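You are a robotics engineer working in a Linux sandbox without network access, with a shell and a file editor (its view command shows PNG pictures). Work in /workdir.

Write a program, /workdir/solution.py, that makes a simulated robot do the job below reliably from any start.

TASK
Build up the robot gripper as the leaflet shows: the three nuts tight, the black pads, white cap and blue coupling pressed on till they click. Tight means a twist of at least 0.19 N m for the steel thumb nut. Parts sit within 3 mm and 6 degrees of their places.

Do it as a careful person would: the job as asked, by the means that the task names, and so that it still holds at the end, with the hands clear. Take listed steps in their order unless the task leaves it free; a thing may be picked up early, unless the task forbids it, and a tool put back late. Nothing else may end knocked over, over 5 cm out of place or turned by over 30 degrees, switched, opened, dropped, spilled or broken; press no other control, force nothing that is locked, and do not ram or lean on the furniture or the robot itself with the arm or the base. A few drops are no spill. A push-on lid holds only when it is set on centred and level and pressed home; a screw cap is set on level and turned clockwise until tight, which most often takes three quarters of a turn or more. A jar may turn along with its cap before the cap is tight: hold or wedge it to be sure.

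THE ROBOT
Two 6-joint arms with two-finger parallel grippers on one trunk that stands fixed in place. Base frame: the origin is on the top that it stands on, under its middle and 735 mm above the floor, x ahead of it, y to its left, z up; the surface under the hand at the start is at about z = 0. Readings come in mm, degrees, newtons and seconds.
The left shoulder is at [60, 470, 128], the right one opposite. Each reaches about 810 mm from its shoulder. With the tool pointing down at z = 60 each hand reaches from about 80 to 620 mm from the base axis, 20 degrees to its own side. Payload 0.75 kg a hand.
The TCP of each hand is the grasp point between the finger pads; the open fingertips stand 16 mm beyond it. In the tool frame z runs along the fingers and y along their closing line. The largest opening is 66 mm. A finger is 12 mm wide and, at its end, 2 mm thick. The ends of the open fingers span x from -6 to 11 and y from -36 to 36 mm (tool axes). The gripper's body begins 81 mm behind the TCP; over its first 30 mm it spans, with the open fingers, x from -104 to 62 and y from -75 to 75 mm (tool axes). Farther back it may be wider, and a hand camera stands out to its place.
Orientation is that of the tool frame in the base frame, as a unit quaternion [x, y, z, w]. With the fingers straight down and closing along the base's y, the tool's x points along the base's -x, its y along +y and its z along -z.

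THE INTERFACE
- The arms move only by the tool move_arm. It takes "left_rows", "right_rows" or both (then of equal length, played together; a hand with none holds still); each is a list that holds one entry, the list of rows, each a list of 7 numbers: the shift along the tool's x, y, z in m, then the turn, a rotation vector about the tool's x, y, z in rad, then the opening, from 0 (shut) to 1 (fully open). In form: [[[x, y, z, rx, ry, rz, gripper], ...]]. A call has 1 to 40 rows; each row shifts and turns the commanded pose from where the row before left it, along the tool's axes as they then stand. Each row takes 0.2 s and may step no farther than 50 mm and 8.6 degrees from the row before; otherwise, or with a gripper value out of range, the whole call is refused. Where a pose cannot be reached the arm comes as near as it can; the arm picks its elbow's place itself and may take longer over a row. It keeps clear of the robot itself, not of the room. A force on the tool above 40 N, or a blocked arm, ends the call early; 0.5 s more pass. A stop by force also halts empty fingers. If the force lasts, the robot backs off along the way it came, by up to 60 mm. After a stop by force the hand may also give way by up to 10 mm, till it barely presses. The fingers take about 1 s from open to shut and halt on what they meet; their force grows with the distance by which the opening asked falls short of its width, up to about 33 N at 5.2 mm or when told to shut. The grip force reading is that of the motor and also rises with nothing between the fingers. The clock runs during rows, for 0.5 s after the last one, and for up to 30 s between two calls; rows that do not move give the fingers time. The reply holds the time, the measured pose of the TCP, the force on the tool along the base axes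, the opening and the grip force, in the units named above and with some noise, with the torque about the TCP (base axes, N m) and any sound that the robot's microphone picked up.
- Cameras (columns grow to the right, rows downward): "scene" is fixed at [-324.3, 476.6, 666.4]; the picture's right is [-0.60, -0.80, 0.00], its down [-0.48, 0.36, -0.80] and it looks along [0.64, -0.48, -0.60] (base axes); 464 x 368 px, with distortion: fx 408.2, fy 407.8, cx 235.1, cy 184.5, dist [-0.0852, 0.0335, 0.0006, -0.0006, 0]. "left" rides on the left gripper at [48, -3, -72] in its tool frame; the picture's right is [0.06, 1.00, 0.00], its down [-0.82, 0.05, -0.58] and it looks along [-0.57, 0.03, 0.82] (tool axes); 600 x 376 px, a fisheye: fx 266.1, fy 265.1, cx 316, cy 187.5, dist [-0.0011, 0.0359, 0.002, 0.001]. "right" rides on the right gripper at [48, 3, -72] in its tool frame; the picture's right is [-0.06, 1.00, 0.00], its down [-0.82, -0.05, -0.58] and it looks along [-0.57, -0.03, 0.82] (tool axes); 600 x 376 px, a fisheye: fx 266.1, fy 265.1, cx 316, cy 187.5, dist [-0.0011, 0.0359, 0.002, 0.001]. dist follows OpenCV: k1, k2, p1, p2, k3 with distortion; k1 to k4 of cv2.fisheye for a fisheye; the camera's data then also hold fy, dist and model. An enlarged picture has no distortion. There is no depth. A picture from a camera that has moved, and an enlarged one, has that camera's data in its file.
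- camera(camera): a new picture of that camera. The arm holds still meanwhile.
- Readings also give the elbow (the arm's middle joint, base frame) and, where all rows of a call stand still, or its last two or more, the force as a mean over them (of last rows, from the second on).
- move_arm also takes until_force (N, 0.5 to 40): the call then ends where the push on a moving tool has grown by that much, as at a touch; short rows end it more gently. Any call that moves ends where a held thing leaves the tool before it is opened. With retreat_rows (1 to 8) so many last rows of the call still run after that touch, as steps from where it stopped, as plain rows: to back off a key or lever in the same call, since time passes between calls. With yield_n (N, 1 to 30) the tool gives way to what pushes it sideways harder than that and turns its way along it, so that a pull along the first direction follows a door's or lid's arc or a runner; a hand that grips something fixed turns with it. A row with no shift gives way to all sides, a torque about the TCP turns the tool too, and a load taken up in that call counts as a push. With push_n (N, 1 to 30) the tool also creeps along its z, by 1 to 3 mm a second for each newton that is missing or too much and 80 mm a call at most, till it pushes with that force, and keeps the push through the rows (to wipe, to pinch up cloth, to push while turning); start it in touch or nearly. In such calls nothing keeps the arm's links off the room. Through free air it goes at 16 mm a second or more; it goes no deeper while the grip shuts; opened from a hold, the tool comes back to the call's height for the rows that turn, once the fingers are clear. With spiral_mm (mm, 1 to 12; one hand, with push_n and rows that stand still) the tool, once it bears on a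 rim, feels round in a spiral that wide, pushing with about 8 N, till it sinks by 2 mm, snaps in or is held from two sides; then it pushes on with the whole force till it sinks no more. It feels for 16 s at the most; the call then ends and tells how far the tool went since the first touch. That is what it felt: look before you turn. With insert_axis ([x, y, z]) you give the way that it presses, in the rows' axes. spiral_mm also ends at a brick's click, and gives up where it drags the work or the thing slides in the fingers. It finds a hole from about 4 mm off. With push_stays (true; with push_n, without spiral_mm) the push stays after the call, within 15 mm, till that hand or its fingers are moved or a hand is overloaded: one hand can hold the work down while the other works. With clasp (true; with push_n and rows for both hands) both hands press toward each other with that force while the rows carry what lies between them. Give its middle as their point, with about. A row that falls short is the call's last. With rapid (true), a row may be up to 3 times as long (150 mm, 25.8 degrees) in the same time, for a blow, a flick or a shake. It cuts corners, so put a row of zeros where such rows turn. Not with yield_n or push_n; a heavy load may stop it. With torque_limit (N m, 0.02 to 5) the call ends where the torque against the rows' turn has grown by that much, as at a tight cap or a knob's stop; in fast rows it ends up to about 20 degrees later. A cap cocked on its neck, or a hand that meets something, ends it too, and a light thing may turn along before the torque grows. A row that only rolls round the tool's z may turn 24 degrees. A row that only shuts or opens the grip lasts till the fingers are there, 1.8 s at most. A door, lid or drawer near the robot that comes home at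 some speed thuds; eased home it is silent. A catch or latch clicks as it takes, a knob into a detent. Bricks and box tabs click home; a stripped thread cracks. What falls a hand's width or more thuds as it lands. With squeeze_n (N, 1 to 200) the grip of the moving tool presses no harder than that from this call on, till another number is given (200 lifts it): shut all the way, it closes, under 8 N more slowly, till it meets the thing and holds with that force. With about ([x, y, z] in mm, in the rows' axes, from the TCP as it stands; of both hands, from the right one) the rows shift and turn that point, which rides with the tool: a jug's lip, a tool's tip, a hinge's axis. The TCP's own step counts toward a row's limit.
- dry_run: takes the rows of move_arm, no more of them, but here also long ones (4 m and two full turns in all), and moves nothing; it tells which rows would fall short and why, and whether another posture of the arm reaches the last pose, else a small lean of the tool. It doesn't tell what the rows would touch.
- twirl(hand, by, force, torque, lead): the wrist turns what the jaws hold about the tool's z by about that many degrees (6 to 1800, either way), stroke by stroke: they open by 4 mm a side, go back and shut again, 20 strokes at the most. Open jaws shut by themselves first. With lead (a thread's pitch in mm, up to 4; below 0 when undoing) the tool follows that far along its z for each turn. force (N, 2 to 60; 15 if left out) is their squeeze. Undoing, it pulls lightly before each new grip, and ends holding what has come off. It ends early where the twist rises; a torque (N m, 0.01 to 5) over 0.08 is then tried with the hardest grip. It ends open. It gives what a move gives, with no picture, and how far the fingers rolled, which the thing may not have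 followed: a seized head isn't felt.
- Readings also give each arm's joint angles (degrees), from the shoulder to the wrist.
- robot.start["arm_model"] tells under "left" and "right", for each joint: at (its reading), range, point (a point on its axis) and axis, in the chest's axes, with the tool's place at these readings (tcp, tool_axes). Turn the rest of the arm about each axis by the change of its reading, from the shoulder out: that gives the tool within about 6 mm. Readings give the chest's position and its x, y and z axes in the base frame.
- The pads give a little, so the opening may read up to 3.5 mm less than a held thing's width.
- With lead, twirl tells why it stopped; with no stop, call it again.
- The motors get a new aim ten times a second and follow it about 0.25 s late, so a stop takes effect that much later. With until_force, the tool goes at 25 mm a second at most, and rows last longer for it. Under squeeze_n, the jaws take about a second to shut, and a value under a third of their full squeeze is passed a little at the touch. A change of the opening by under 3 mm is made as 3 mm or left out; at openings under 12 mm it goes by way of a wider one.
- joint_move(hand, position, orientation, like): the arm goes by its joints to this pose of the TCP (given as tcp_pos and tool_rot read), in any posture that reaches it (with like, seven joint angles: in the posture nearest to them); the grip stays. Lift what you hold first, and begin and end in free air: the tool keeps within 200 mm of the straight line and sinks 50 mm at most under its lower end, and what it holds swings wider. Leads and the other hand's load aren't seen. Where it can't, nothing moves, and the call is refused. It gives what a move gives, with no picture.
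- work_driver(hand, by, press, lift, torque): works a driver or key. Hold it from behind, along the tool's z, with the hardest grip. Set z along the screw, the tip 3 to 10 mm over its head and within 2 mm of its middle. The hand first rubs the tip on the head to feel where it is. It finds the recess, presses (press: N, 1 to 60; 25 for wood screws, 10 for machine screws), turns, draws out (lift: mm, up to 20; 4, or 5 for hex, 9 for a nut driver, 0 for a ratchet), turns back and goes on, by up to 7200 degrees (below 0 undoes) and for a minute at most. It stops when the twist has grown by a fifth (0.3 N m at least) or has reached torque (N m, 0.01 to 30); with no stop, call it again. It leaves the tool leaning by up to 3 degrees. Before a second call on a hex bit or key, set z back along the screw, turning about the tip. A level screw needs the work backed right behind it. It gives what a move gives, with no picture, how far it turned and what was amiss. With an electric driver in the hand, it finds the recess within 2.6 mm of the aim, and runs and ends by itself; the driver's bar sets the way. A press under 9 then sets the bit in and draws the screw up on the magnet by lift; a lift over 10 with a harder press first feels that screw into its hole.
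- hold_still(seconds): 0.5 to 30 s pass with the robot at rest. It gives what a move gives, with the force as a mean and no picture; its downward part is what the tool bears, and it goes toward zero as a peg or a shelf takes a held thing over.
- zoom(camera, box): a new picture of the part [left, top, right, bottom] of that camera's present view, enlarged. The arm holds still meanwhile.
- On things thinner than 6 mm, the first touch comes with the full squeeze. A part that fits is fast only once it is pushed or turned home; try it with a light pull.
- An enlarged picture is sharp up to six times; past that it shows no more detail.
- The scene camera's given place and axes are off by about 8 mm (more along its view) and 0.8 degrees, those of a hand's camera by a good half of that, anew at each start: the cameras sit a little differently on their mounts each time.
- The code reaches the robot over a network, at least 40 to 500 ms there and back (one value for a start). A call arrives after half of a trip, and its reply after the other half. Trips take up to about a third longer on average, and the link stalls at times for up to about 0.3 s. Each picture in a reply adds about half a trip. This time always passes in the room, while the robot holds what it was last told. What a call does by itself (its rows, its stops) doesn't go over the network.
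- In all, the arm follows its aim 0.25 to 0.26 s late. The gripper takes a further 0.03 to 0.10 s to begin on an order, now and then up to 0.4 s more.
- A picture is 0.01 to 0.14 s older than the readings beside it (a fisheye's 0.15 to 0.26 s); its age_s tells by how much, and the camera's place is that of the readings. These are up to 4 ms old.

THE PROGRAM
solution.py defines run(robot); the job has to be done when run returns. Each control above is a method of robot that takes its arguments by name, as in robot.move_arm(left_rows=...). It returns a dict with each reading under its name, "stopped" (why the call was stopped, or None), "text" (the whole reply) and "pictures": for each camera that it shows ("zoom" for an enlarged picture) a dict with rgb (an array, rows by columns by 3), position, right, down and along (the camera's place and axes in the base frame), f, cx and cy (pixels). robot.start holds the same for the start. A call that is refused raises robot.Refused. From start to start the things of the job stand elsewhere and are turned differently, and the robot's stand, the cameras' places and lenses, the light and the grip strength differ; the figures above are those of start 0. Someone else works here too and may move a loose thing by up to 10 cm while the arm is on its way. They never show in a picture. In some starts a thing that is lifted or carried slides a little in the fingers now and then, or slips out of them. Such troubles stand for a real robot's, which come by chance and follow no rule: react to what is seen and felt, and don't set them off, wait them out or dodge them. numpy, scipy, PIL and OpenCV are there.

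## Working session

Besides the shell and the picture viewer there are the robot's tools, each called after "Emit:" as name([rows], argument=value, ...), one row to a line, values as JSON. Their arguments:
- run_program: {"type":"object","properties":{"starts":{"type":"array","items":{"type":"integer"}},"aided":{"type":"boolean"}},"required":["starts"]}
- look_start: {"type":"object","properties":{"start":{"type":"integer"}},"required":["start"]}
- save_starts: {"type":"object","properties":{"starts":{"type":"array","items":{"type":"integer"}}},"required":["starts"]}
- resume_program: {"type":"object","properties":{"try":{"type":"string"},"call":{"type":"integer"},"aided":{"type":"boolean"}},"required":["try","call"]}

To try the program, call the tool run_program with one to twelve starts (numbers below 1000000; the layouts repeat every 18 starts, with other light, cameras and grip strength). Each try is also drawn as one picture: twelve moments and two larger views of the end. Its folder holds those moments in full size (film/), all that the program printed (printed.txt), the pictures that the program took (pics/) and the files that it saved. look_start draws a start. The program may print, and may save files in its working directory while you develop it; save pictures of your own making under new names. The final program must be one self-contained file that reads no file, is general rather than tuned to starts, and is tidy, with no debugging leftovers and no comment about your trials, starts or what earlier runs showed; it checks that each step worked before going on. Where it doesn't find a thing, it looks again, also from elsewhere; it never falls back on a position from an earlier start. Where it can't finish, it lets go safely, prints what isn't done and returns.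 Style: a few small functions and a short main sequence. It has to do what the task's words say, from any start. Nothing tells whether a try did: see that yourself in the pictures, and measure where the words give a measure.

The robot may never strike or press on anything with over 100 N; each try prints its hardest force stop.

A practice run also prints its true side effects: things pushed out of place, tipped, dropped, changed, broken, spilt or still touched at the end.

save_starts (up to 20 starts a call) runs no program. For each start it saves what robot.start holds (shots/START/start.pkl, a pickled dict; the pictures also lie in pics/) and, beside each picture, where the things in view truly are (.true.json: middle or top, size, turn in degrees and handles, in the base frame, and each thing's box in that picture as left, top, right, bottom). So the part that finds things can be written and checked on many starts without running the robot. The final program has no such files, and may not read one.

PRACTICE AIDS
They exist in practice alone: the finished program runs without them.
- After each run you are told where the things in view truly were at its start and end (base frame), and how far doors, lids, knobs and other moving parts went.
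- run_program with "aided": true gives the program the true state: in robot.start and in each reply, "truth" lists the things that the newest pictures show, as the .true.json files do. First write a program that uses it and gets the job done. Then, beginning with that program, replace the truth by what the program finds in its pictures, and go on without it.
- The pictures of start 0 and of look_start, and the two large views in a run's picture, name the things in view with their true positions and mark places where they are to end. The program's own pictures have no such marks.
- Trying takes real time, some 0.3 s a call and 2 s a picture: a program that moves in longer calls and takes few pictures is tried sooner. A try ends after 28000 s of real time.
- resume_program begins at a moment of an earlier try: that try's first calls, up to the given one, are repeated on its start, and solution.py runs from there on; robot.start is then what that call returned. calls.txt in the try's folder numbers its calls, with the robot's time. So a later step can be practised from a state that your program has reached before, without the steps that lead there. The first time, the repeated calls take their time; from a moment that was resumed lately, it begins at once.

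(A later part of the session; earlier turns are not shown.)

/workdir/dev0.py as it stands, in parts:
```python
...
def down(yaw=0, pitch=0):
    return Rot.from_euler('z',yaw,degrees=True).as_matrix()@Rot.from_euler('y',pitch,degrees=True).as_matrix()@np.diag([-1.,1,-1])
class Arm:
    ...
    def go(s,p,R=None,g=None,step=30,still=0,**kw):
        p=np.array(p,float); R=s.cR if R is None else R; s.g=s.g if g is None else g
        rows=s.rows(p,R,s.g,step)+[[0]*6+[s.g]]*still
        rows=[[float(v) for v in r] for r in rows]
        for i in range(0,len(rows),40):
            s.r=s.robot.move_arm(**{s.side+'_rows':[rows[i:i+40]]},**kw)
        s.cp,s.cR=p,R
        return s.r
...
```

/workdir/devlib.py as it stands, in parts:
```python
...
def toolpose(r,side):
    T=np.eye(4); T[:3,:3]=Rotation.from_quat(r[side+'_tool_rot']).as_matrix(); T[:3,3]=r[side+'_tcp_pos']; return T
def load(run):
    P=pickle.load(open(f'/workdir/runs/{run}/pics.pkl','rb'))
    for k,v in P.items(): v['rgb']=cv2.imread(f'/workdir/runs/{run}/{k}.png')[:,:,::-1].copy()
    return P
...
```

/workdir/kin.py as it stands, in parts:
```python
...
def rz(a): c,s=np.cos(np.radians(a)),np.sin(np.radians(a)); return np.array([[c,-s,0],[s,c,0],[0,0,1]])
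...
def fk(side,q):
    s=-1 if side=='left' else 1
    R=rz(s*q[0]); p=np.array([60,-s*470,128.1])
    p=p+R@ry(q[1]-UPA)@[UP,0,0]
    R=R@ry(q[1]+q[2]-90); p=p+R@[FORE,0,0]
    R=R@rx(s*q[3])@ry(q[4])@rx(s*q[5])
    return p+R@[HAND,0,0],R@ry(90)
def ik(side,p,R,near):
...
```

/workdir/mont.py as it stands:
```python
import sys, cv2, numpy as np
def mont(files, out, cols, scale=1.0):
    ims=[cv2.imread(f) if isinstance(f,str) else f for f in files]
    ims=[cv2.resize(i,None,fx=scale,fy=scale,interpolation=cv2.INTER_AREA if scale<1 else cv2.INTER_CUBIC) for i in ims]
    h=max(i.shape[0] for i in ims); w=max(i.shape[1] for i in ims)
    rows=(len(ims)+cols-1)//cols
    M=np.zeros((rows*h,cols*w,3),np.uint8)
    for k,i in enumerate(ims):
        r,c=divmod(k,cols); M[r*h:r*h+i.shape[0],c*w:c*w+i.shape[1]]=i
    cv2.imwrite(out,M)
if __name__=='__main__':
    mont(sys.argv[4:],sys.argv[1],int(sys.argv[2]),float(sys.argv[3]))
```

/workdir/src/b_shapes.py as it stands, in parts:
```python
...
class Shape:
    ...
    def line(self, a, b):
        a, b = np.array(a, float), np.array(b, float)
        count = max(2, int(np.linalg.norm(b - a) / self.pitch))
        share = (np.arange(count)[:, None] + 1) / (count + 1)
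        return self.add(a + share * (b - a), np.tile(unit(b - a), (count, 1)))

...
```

Emit:
run_program(starts=[0])

```text
start 0: the program ran to its end; ended at 180 s after 68 calls; force stops 0; side effects: none; picture: runs/008_start0/film.png
truly, at the start (base frame, mm): base jaw middle [220.0, 97.0, 24.0], turned 54.0 degrees; brass dowel middle [421.0, 1.0, 11.0], turned -7.0 degrees; gripper finger middle [338.0, 81.0, 8.0], turned 155.0 degrees; base jaw middle [118.0, 67.0, 24.0], turned 112.0 degrees; brass dowel middle [414.0, -269.0, 11.0], turned 69.0 degrees; gripper finger middle [134.0, 195.0, 8.0], turned 8.0 degrees; base jaw middle [123.0, 291.0, 24.0], turned 121.0 degrees; brass dowel middle [401.0, -82.0, 11.0], turned -19.0 degrees; gripper finger middle [289.0, 229.0, 8.0], turned -119.0 degrees; ejector spring middle [406.0, 132.0, 13.0], turned 19.0 degrees; ejector star middle [482.0, 225.0, 4.0], turned 20.0 degrees; steel thumb nut middle [342.0, -416.0, 8.0], turned 156.0 degrees; grip pad middle [432.0, -189.0, 8.0], turned 59.0 degrees; steel thumb nut middle [448.0, -361.0, 8.0], turned 74.0 degrees; grip pad middle [351.0, -350.0, 8.0], turned -129.0 degrees; steel thumb nut middle [343.0, -165.0, 8.0], turned 56.0 degrees
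truly, at the end (base frame, mm): base jaw middle [220.0, 97.0, 24.0], turned 54.0 degrees; brass dowel middle [421.0, 1.0, 11.0], turned -7.0 degrees; gripper finger middle [338.0, 81.0, 8.0], turned 155.0 degrees; base jaw middle [118.0, 67.0, 24.0], turned 112.0 degrees; brass dowel middle [414.0, -269.0, 11.0], turned 69.0 degrees; gripper finger middle [134.0, 195.0, 8.0], turned 8.0 degrees; base jaw middle [123.0, 291.0, 24.0], turned 121.0 degrees; brass dowel middle [401.0, -82.0, 11.0], turned -19.0 degrees; gripper finger middle [289.0, 229.0, 8.0], turned -119.0 degrees; ejector spring middle [406.0, 132.0, 13.0], turned 19.0 degrees; ejector star middle [482.0, 225.0, 4.0], turned 20.0 degrees; steel thumb nut middle [342.0, -416.0, 8.0], turned 156.0 degrees; grip pad middle [432.0, -189.0, 8.0], turned 59.0 degrees; steel thumb nut middle [448.0, -361.0, 8.0], turned 74.0 degrees; grip pad middle [351.0, -350.0, 8.0], turned -129.0 degrees; steel thumb nut middle [343.0, -165.0, 8.0], turned 56.0 degrees
```

```bash
cd /workdir; python3 - <<'E'
exec(open('devlib.py').read())
import kin
L=pickle.load(open('runs/008_start0/L.pkl','rb'))
for mode in range(6):
    E=[];Q=[]
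    for l in L:
        if l['mode']!=mode: continue
        T=toolpose(l['r'],'right'); p,R=l['poses'][-1]
        E.append(T[:3,3]-p); Q.append(kin.ik('right',T[:3,3],T[:3,:3],None)-kin.ik('right',p,R,None))
    print(mode,np.mean(E,0),np.std(E,0),'q',np.mean(Q,0),np.std(Q,0))
    if mode<2: print(np.array(Q))
E
cd runs/008_start0;  python3 ../../mont.py ../../v/a.png 3 1 right100.png right60.png right15.png left100.png left60.png left15.png
```

```text
0 [ 0.01 -1.24 -0.8 ] [0.78 0.92 5.09] q [-0.   -0.13  0.36 -0.15 -0.07  0.07] [0.08 0.64 0.46 0.07 0.3  0.33]
[[ 0.06  0.12 -0.35 -0.08  0.31 -0.59]
 [ 0.12 -0.51  0.67 -0.16 -0.2   0.3 ]
 [ 0.05  1.43  0.2  -0.26  0.    0.13]
 [ 0.01 -0.67  1.12 -0.24 -0.55  0.12]
 [ 0.03 -0.49  0.76 -0.09 -0.21 -0.26]
 [-0.14 -0.09  0.43 -0.09 -0.27  0.15]
 [-0.1  -0.55 -0.23 -0.1   0.43  0.56]
 [-0.07 -0.26  0.29 -0.16 -0.08  0.11]]
1 [ 0.81 -0.07 -3.36] [1.56 1.38 4.03] q [-0.05  0.53 -0.17 -0.12  0.17 -0.  ] [0.15 0.75 0.58 0.08 0.34 0.28]
[[-0.12 -0.02 -0.29 -0.1   0.37  0.24]
 [-0.08 -0.38  0.38 -0.26  0.23 -0.04]
 [ 0.07  0.93  0.18 -0.2  -0.14  0.11]
 [ 0.18 -0.55  0.91 -0.15 -0.53  0.17]
 [-0.08  1.17 -0.49 -0.04  0.4   0.37]
 [-0.06  1.39 -0.86  0.    0.61 -0.03]
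 [ 0.07  0.22 -0.24 -0.09  0.09 -0.35]
 [-0.34  1.46 -0.91 -0.11  0.34 -0.51]]
2 [ 0.46 -0.19 -4.7 ] [0.48 0.84 3.62] q [ 0.01  0.59 -0.05 -0.18  0.07  0.01] [0.06 0.45 0.25 0.04 0.13 0.11]
3 [ 0.39 -0.65 -3.54] [0.29 0.56 1.74] q [-0.02  0.44 -0.02 -0.15  0.17  0.01] [0.08 0.21 0.19 0.12 0.18 0.12]
4 [-0.06 -0.04 -4.53] [0.5  0.72 1.84] q [ 0.05  0.53  0.02 -0.11  0.03  0.09] [0.07 0.2  0.14 0.1  0.11 0.14]
5 [ 1.01 -0.08 -3.32] [0.61 0.44 1.35] q [-0.06  0.5  -0.17 -0.13  0.11 -0.08] [0.1  0.2  0.16 0.11 0.16 0.11]
```

View /workdir/v/a.png

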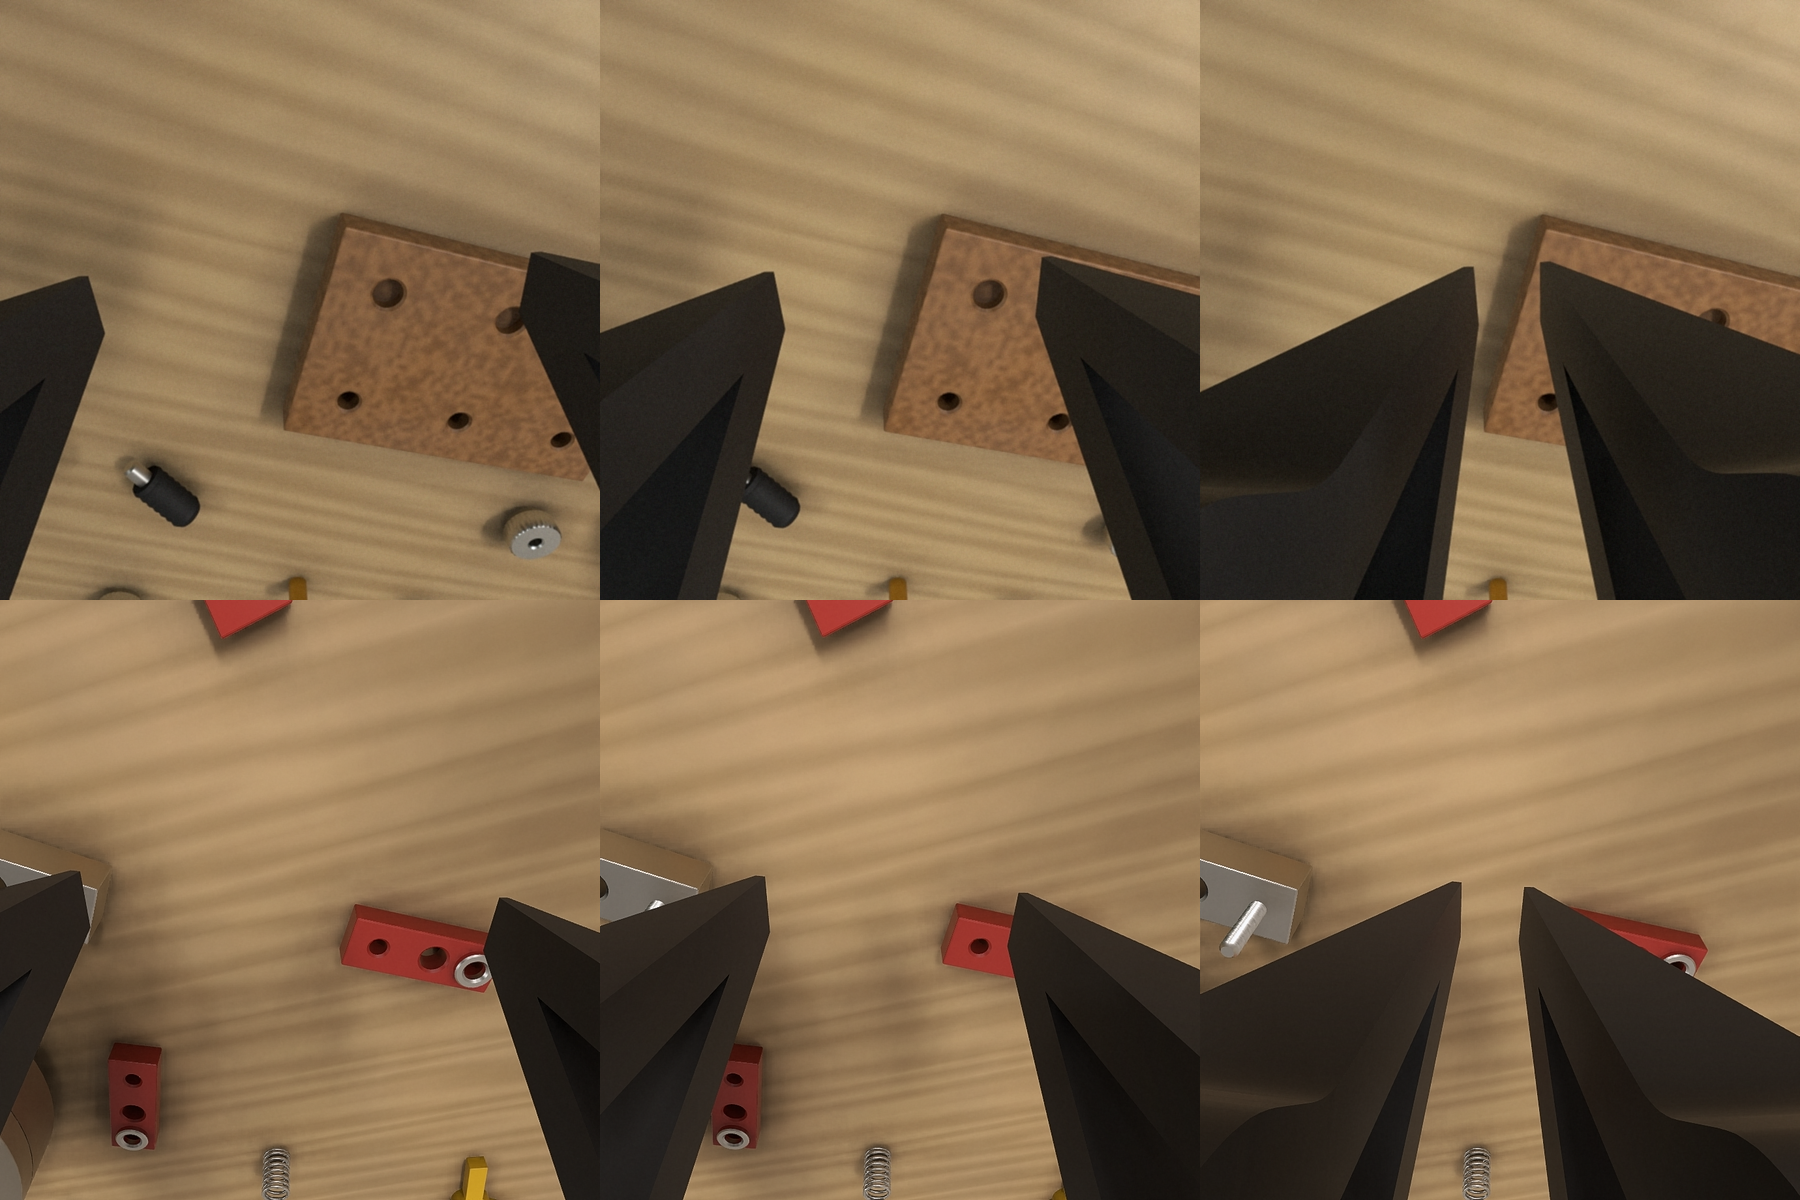

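```bash
cd /workdir; cat kin.py dev0.py > solution.py; cat >> solution.py <<'E'
def run(robot):
    a=Arm(robot,'right'); b=Arm(robot,'left'); L=[]
    b.go([250,300,200],down())
    for arm,p0,yaw in ((a,[290,-30,130],50),(b,[290,30,130],-50),(a,[300,-300,100],20)):
        arm.go(p0,down(yaw),g=0.5,still=2)
        q0=ik(arm.side,arm.cp,arm.cR,None)
        for k in range(90):
            tri=lambda per,ph:(2/np.pi)*np.arcsin(np.sin(2*np.pi*k/per+ph))
            q=q0+np.array([0.5*tri(36,0),2.0*tri(60,0),1.8*tri(44,0),0.8*tri(32,0),1.4*tri(40,0),1.4*tri(36,0)])
            arm.go(*fk(arm.side,q))
            L.append(dict(side=arm.side,q=q,r={k:v for k,v in arm.r.items() if k.startswith(arm.side)}))
        arm.go([250,300 if arm is b else -300,200],down())
    pickle.dump(L,open('L.pkl','wb'))
E

```

```text
(no output)
```

Emit:
run_program(starts=[0,1])

```text
start 0: the program ran to its end; ended at 255 s after 277 calls; force stops 0; side effects: none; picture: runs/009_start0/film.png
truly, at the start (base frame, mm): base jaw middle [220.0, 97.0, 24.0], turned 54.0 degrees; brass dowel middle [421.0, 1.0, 11.0], turned -7.0 degrees; gripper finger middle [338.0, 81.0, 8.0], turned 155.0 degrees; base jaw middle [118.0, 67.0, 24.0], turned 112.0 degrees; brass dowel middle [414.0, -269.0, 11.0], turned 69.0 degrees; gripper finger middle [134.0, 195.0, 8.0], turned 8.0 degrees; base jaw middle [123.0, 291.0, 24.0], turned 121.0 degrees; brass dowel middle [401.0, -82.0, 11.0], turned -19.0 degrees; gripper finger middle [289.0, 229.0, 8.0], turned -119.0 degrees; ejector spring middle [406.0, 132.0, 13.0], turned 19.0 degrees; ejector star middle [482.0, 225.0, 4.0], turned 20.0 degrees; steel thumb nut middle [342.0, -416.0, 8.0], turned 156.0 degrees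; grip pad middle [432.0, -189.0, 8.0], turned 59.0 degrees; steel thumb nut middle [448.0, -361.0, 8.0], turned 74.0 degrees; grip pad middle [351.0, -350.0, 8.0], turned -129.0 degrees; steel thumb nut middle [343.0, -165.0, 8.0], turned 56.0 degrees
truly, at the end (base frame, mm): base jaw middle [220.0, 97.0, 24.0], turned 54.0 degrees; brass dowel middle [421.0, 1.0, 11.0], turned -7.0 degrees; gripper finger middle [338.0, 81.0, 8.0], turned 155.0 degrees; base jaw middle [118.0, 67.0, 24.0], turned 112.0 degrees; brass dowel middle [414.0, -269.0, 11.0], turned 69.0 degrees; gripper finger middle [134.0, 195.0, 8.0], turned 8.0 degrees; base jaw middle [123.0, 291.0, 24.0], turned 121.0 degrees; brass dowel middle [401.0, -82.0, 11.0], turned -19.0 degrees; gripper finger middle [289.0, 229.0, 8.0], turned -119.0 degrees; ejector spring middle [406.0, 132.0, 13.0], turned 19.0 degrees; ejector star middle [482.0, 225.0, 4.0], turned 20.0 degrees; steel thumb nut middle [342.0, -416.0, 8.0], turned 156.0 degrees; grip pad middle [432.0, -189.0, 8.0], turned 59.0 degrees; steel thumb nut middle [448.0, -361.0, 8.0], turned 74.0 degrees; grip pad middle [351.0, -350.0, 8.0], turned -129.0 degrees; steel thumb nut middle [343.0, -165.0, 8.0], turned 56.0 degrees

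start 1: the program ran to its end; ended at 229 s after 277 calls; force stops 0; side effects: none; picture: runs/009_start1/film.png
truly, at the start (base frame, mm): base jaw middle [374.0, 138.0, 24.0], turned 76.0 degrees; brass dowel middle [416.0, -14.0, 11.0], turned 96.0 degrees; gripper finger middle [328.0, 225.0, 8.0], turned 81.0 degrees; base jaw middle [195.0, 94.0, 24.0], turned -116.0 degrees; brass dowel middle [290.0, 85.0, 11.0], turned -114.0 degrees; gripper finger middle [221.0, 199.0, 8.0], turned 132.0 degrees; base jaw middle [79.0, 256.0, 24.0], turned 28.0 degrees; brass dowel middle [260.0, -126.0, 11.0], turned 5.0 degrees; gripper finger middle [168.0, 299.0, 8.0], turned 1.0 degrees; ejector spring middle [354.0, 46.0, 13.0], turned -131.0 degrees; ejector star middle [429.0, 311.0, 4.0], turned -175.0 degrees; steel thumb nut middle [475.0, -195.0, 8.0], turned 110.0 degrees; grip pad middle [358.0, -191.0, 8.0], turned 89.0 degrees; steel thumb nut middle [449.0, -309.0, 8.0], turned -88.0 degrees; grip pad middle [199.0, -336.0, 8.0], turned 120.0 degrees; steel thumb nut middle [183.0, -70.0, 8.0], turned 154.0 degrees
truly, at the end (base frame, mm): base jaw middle [374.0, 138.0, 24.0], turned 76.0 degrees; gripper finger middle [328.0, 225.0, 8.0], turned 81.0 degrees; base jaw middle [195.0, 94.0, 24.0], turned -116.0 degrees; brass dowel middle [290.0, 85.0, 11.0], turned -114.0 degrees; gripper finger middle [221.0, 199.0, 8.0], turned 132.0 degrees; base jaw middle [79.0, 256.0, 24.0], turned 28.0 degrees; brass dowel middle [260.0, -126.0, 11.0], turned 5.0 degrees; gripper finger middle [168.0, 299.0, 8.0], turned 1.0 degrees; ejector spring middle [354.0, 46.0, 13.0], turned -131.0 degrees; ejector star middle [429.0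, 311.0, 4.0], turned -175.0 degrees; steel thumb nut middle [475.0, -195.0, 8.0], turned 110.0 degrees; grip pad middle [358.0, -191.0, 8.0], turned 89.0 degrees; steel thumb nut middle [449.0, -309.0, 8.0], turned -88.0 degrees; grip pad middle [199.0, -336.0, 8.0], turned 120.0 degrees; steel thumb nut middle [183.0, -70.0, 8.0], turned 154.0 degrees; grip pad middle [312.0, -151.0, 8.0], turned 41.0 degrees
```

```bash
cd /workdir; cat >> devlib.py <<'E'
def plot(panels,cols,out='v/a.png',w=300,h=220):
    ims=[]
    for title,series in panels:
        im=np.full((h,w,3),255,np.uint8); X=np.concatenate([s[0] for s in series]); Y=np.concatenate([s[1] for s in series])
        x0,x1,y0,y1=X.min(),X.max()+1e-9,Y.min(),Y.max()+1e-9
        f=lambda x,y:(int(10+(x-x0)/(x1-x0)*(w-20)),int(h-10-(y-y0)/(y1-y0)*(h-35)))
        if y0<0<y1: cv2.line(im,f(x0,0),f(x1,0),(200,200,200))
        for s,c in zip(series,[(0,0,255),(255,0,0),(0,160,0),(0,0,0),(200,0,200),(0,160,200)]*3):
            pts=[f(x,y) for x,y in zip(s[0],s[1])]
            if len(s)<3: cv2.polylines(im,[np.array(pts)],False,c)
            for p in pts: cv2.circle(im,p,2,c,-1)
        cv2.putText(im,f'{title} x{x0:.1f}:{x1:.1f} y{y0:.2f}:{y1:.2f}',(3,14),0,0.42,(0,0,0)); cv2.rectangle(im,(0,0),(w,h),0); ims.append(im)
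    mont(ims,out,cols)
E
python3 - <<'E'
exec(open('devlib.py').read())
import kin
P=[]; A=[]
for run in ('009_start0','009_start1'):
  L=pickle.load(open(f'runs/{run}/L.pkl','rb')); A+=L
  for seg in range(3):
    S=L[seg*90:seg*90+90]; side=S[0]['side']
    Q=np.array([l['q'] for l in S]); M=np.array([kin.ik(side,toolpose(l['r'],side)[:3,3],toolpose(l['r'],side)[:3,:3],None) for l in S]); J=np.array([np.delete(l['r'][side+'_joint angles'],2) for l in S])
    for j in range(6): P.append((f'q{j+1}',[(Q[:,j]-Q[0,j],Q[:,j]-M[:,j]),(Q[:,j]-Q[0,j],Q[:,j]-J[:,j])]))
plot(P,6)
for run in ('007_start0','007_start1','007_start3'):
    for k,v in pickle.load(open(f'runs/{run}/pics.pkl','rb')).items(): A.append(dict(side=k.rstrip('0123456789'),r=v['reading']))
def res(x):
    out=[]
    kin.UP,kin.UPA,kin.FORE,kin.HAND=x[:4]
    for l in A[::5]+A[-150:]:
        s=l['side']; p,R=kin.fk(s,np.delete(l['r'][s+'_joint angles'],2)); T=toolpose(l['r'],s)
        out.append(np.r_[p+[0,0,x[4]]+R@[x[5],x[6],0]-T[:3,3],Rotation.from_matrix(R.T@T[:3,:3]).as_rotvec(degrees=True)])
    return np.array(out)
s=least_squares(lambda x:res(x).ravel(),[305.94,78.69,300,200,0,0,0],x_scale=1); print(s.x.round(3).tolist(),res(s.x).std(0),res(s.x).mean(0))
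E
```

```text
[305.821, 78.78, 300.031, 199.734, -0.097, -0.109, 0.005] [0.27 0.2  0.32 0.06 0.07 0.08] [-0.03 -0.02 -0.    0.   -0.05 -0.  ]
```

View /workdir/v/a.png

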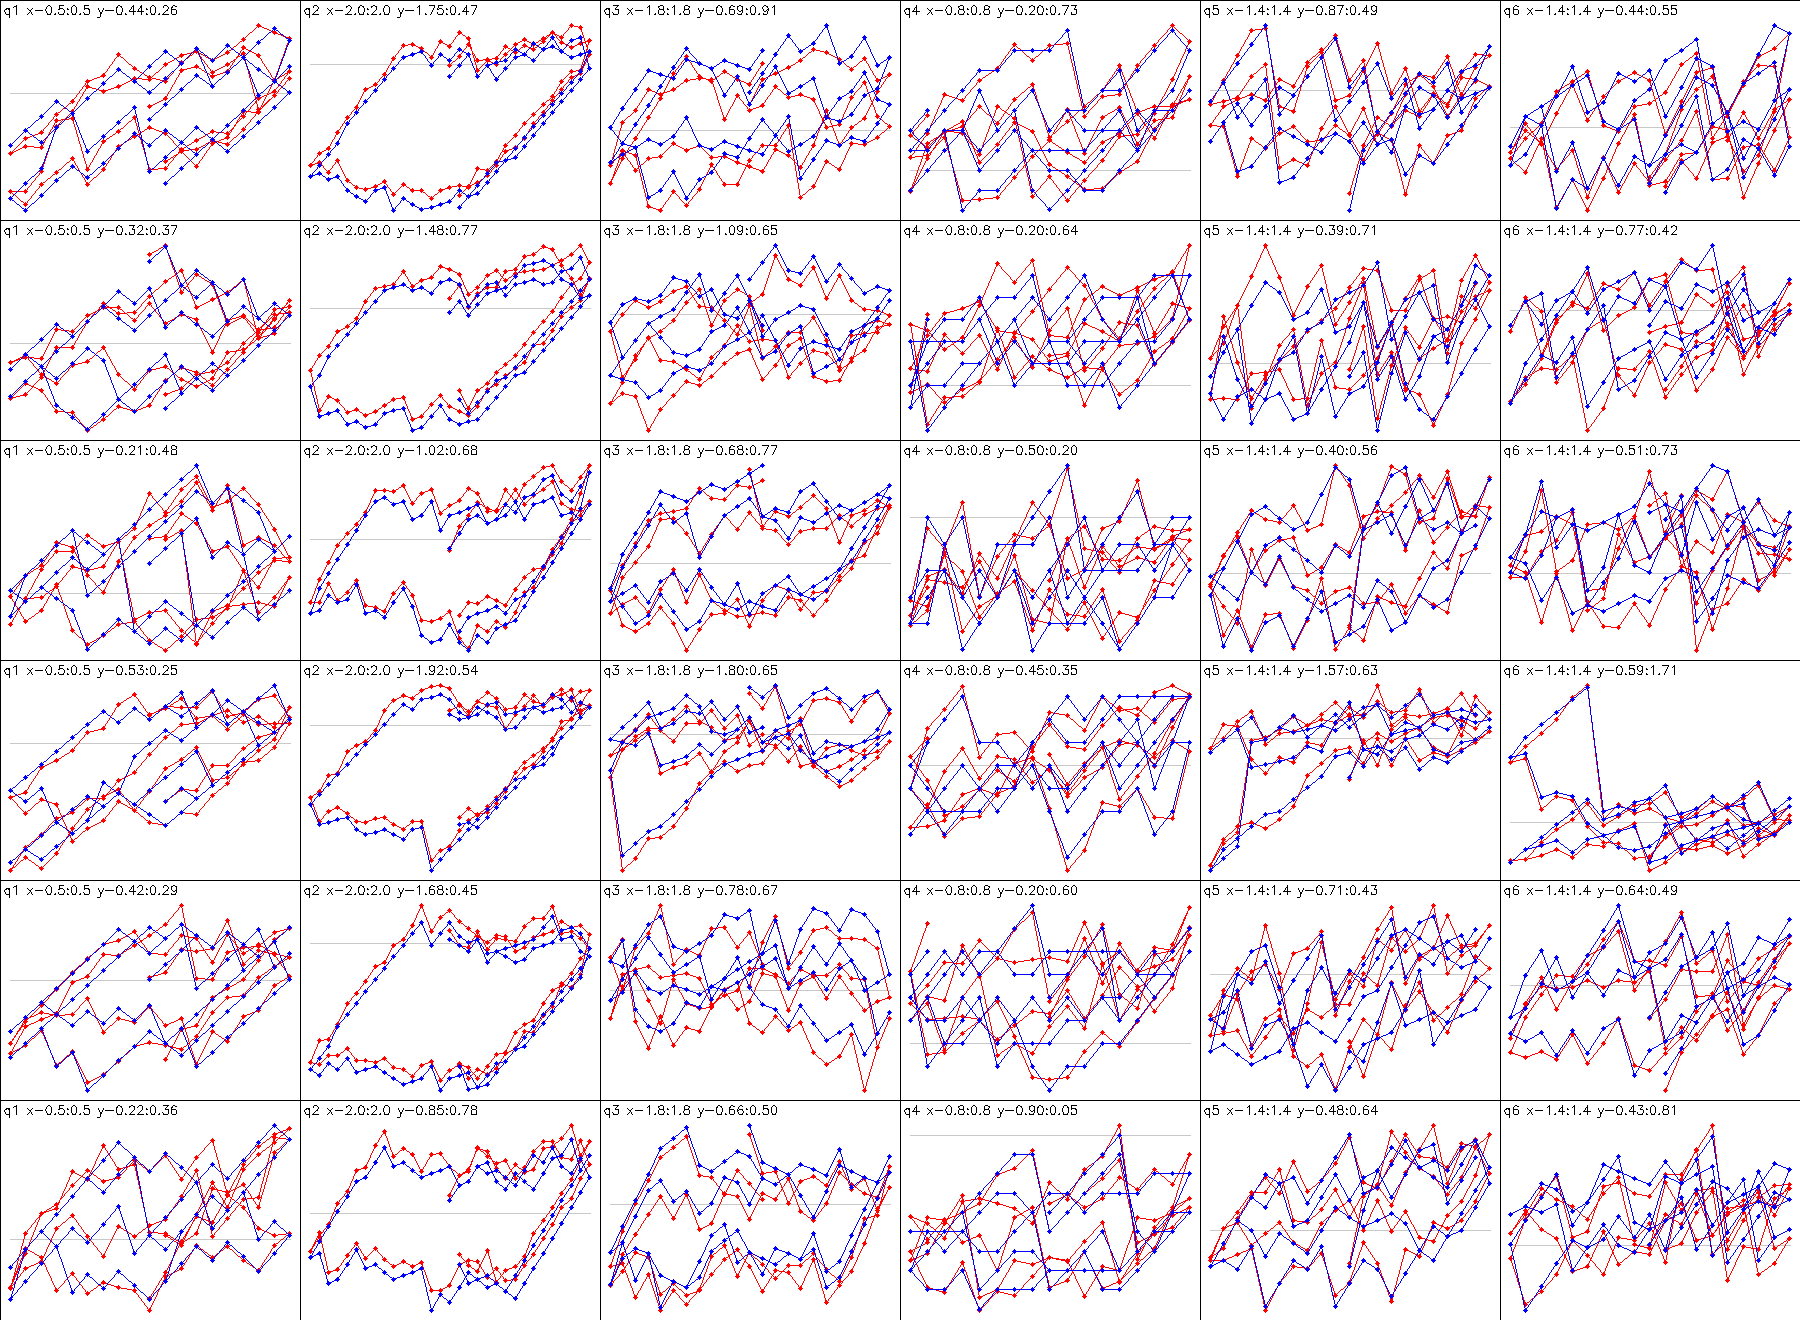

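```bash
cd /workdir; python3 - <<'E'
exec(open('devlib.py').read())
import kin
kin.UP,kin.UPA,kin.FORE,kin.HAND=305.85,78.77,300,199.75
P=[]
for run,seg in (('009_start0',0),('009_start1',0),('009_start1',1)):
    L=pickle.load(open(f'runs/{run}/L.pkl','rb'))
    S=L[seg*90:seg*90+90]; side=S[0]['side']; t=np.arange(90)
    Q=np.array([l['q'] for l in S]); M=np.array([kin.ik(side,toolpose(l['r'],side)[:3,3],toolpose(l['r'],side)[:3,:3],None) for l in S])
    for j in range(6): P.append((f'q{j+1}',[(t,Q[:,j]-Q[0,j]),(t,M[:,j]-Q[0,j])]))
plot(P,3,w=600,h=200)
E
sed -n 1,40p runs/009_start1/calls.txt | awk '{printf "%s ", $2}'
```

```text
1.6 4.0 4.8 5.5 6.3 7.2 8.0 8.8 9.6 10.4 11.1 11.9 12.7 13.5 14.3 15.1 15.8 16.6 17.4 18.2 19.0 19.8 20.6 21.4 22.2 23.0 23.8 24.6 25.4 26.1 26.9 27.7 28.5 29.4 30.2 31.0 31.8 32.5 33.3 34.1 
```

View /workdir/v/a.png

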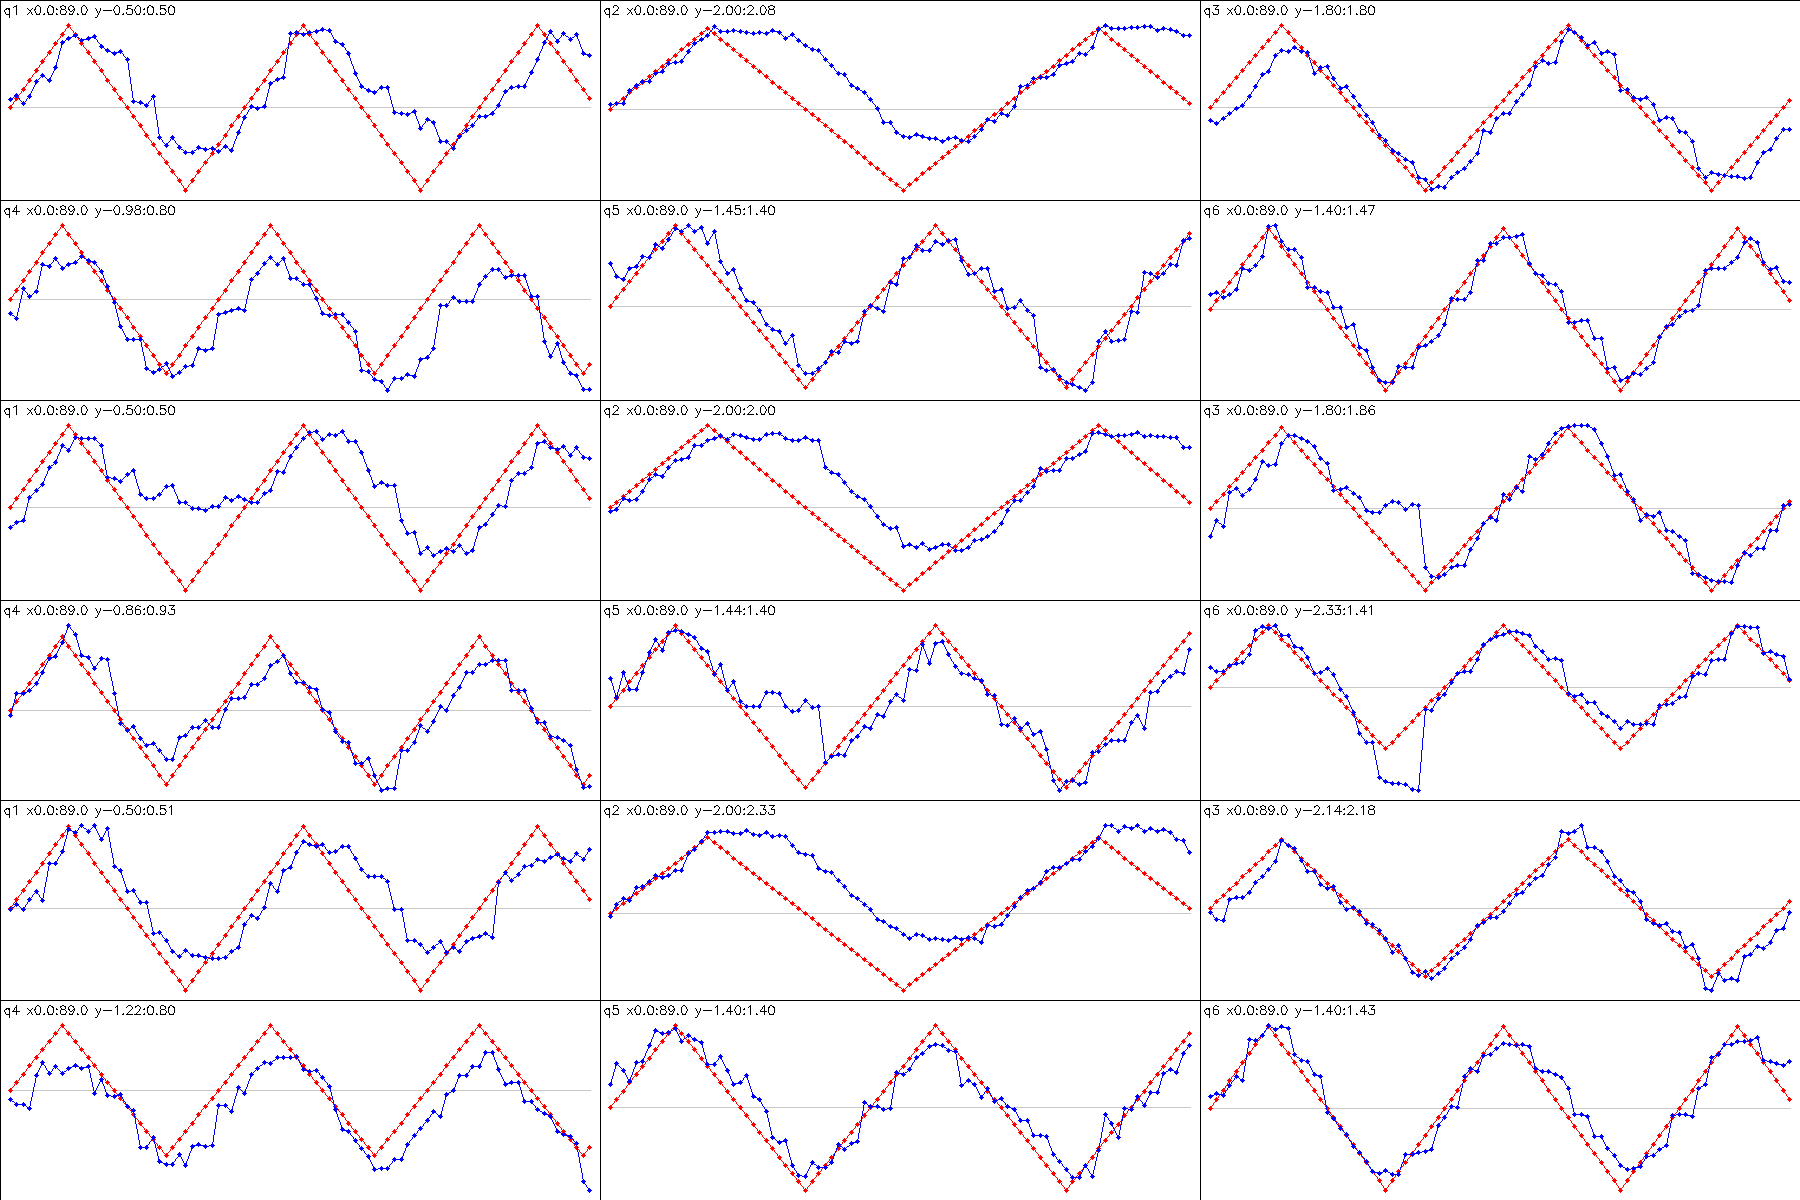

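```bash
cd /workdir; cat kin.py dev0.py > solution.py; cat >> solution.py <<'E'
def run(robot):
    a=Arm(robot,'right'); b=Arm(robot,'left'); L=[]
    try: print(open('/workdir/mont.py').read()[:20])
    except Exception as e: print(e)
    b.go([250,300,200],down())
    arm=a; p0=np.array([290,-30,135.]); M=rz(62)
    arm.go(p0+[0,0,40],down(50),g=0.5); arm.go(p0)
    for ax,amp in ((0,4),(1,5)):
        for k in range(70):
            tri=(2/np.pi)*np.arcsin(np.sin(2*np.pi*k/56))
            arm.go(p0+M[:,ax]*amp*tri); L.append(dict(c=arm.cp,r={k:v for k,v in arm.r.items() if k.startswith(arm.side)}))
        arm.go(p0)
    arm.go(p0+[0,0,70]); arm.go(p0+[0,0,35])
    for k in range(70):
        arm.go(p0+[0,0,35-0.5*k]); L.append(dict(c=arm.cp,r={k:v for k,v in arm.r.items() if k.startswith(arm.side)}))
    pickle.dump(L,open('L.pkl','wb'))
E

```

```text
(no output)
```

Emit:
run_program(starts=[1])

```text
start 1: the program ran to its end; ended at 174 s after 217 calls; force stops 0; side effects: none; picture: runs/010_start1/film.png
truly, at the start (base frame, mm): base jaw middle [374.0, 138.0, 24.0], turned 76.0 degrees; brass dowel middle [416.0, -14.0, 11.0], turned 96.0 degrees; gripper finger middle [328.0, 225.0, 8.0], turned 81.0 degrees; base jaw middle [195.0, 94.0, 24.0], turned -116.0 degrees; brass dowel middle [290.0, 85.0, 11.0], turned -114.0 degrees; gripper finger middle [221.0, 199.0, 8.0], turned 132.0 degrees; base jaw middle [79.0, 256.0, 24.0], turned 28.0 degrees; brass dowel middle [260.0, -126.0, 11.0], turned 5.0 degrees; gripper finger middle [168.0, 299.0, 8.0], turned 1.0 degrees; ejector spring middle [354.0, 46.0, 13.0], turned -131.0 degrees; ejector star middle [429.0, 311.0, 4.0], turned -175.0 degrees; steel thumb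 nut middle [475.0, -195.0, 8.0], turned 110.0 degrees; grip pad middle [358.0, -191.0, 8.0], turned 89.0 degrees; steel thumb nut middle [449.0, -309.0, 8.0], turned -88.0 degrees; grip pad middle [199.0, -336.0, 8.0], turned 120.0 degrees; steel thumb nut middle [183.0, -70.0, 8.0], turned 154.0 degrees
truly, at the end (base frame, mm): base jaw middle [374.0, 138.0, 24.0], turned 76.0 degrees; gripper finger middle [328.0, 225.0, 8.0], turned 81.0 degrees; base jaw middle [195.0, 94.0, 24.0], turned -116.0 degrees; brass dowel middle [290.0, 85.0, 11.0], turned -114.0 degrees; gripper finger middle [221.0, 199.0, 8.0], turned 132.0 degrees; base jaw middle [79.0, 256.0, 24.0], turned 28.0 degrees; brass dowel middle [260.0, -126.0, 11.0], turned 5.0 degrees; gripper finger middle [168.0, 299.0, 8.0], turned 1.0 degrees; ejector spring middle [354.0, 46.0, 13.0], turned -131.0 degrees; ejector star middle [429.0, 311.0, 4.0], turned -175.0 degrees; steel thumb nut middle [475.0, -195.0, 8.0], turned 110.0 degrees; grip pad middle [358.0, -191.0, 8.0], turned 89.0 degrees; steel thumb nut middle [449.0, -309.0, 8.0], turned -88.0 degrees; steel thumb nut middle [183.0, -70.0, 8.0], turned 154.0 degrees; grip pad middle [312.0, -151.0, 8.0], turned 41.0 degrees; rod cap middle [142.0, -219.0, 7.0], turned 68.0 degrees
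import sys, cv2, num
```

```bash
cd /workdir; python3 - <<'E'
exec(open('devlib.py').read())
P=[]
L=pickle.load(open(f'runs/010_start1/L.pkl','rb')); M=rz(62)[:3,:3]; p0=np.array([290,-30,135.]); t=np.arange(70)
for seg in range(3):
    S=L[seg*70:seg*70+70]
    C=(np.array([l['c'] for l in S])-p0)@M; X=(np.array([l['r']['right_tcp_pos'] for l in S])-p0)@M; F=np.array([l['r']['right_force'] for l in S])@M
    for j in range(3): P.append((f'ax{j}',[(t,C[:,j]),(t,X[:,j])]))
    P.append(('F',[(t,F[:,j]) for j in range(3)]))
plot(P,4,w=450,h=260)
E
```

```text
(no output)
```

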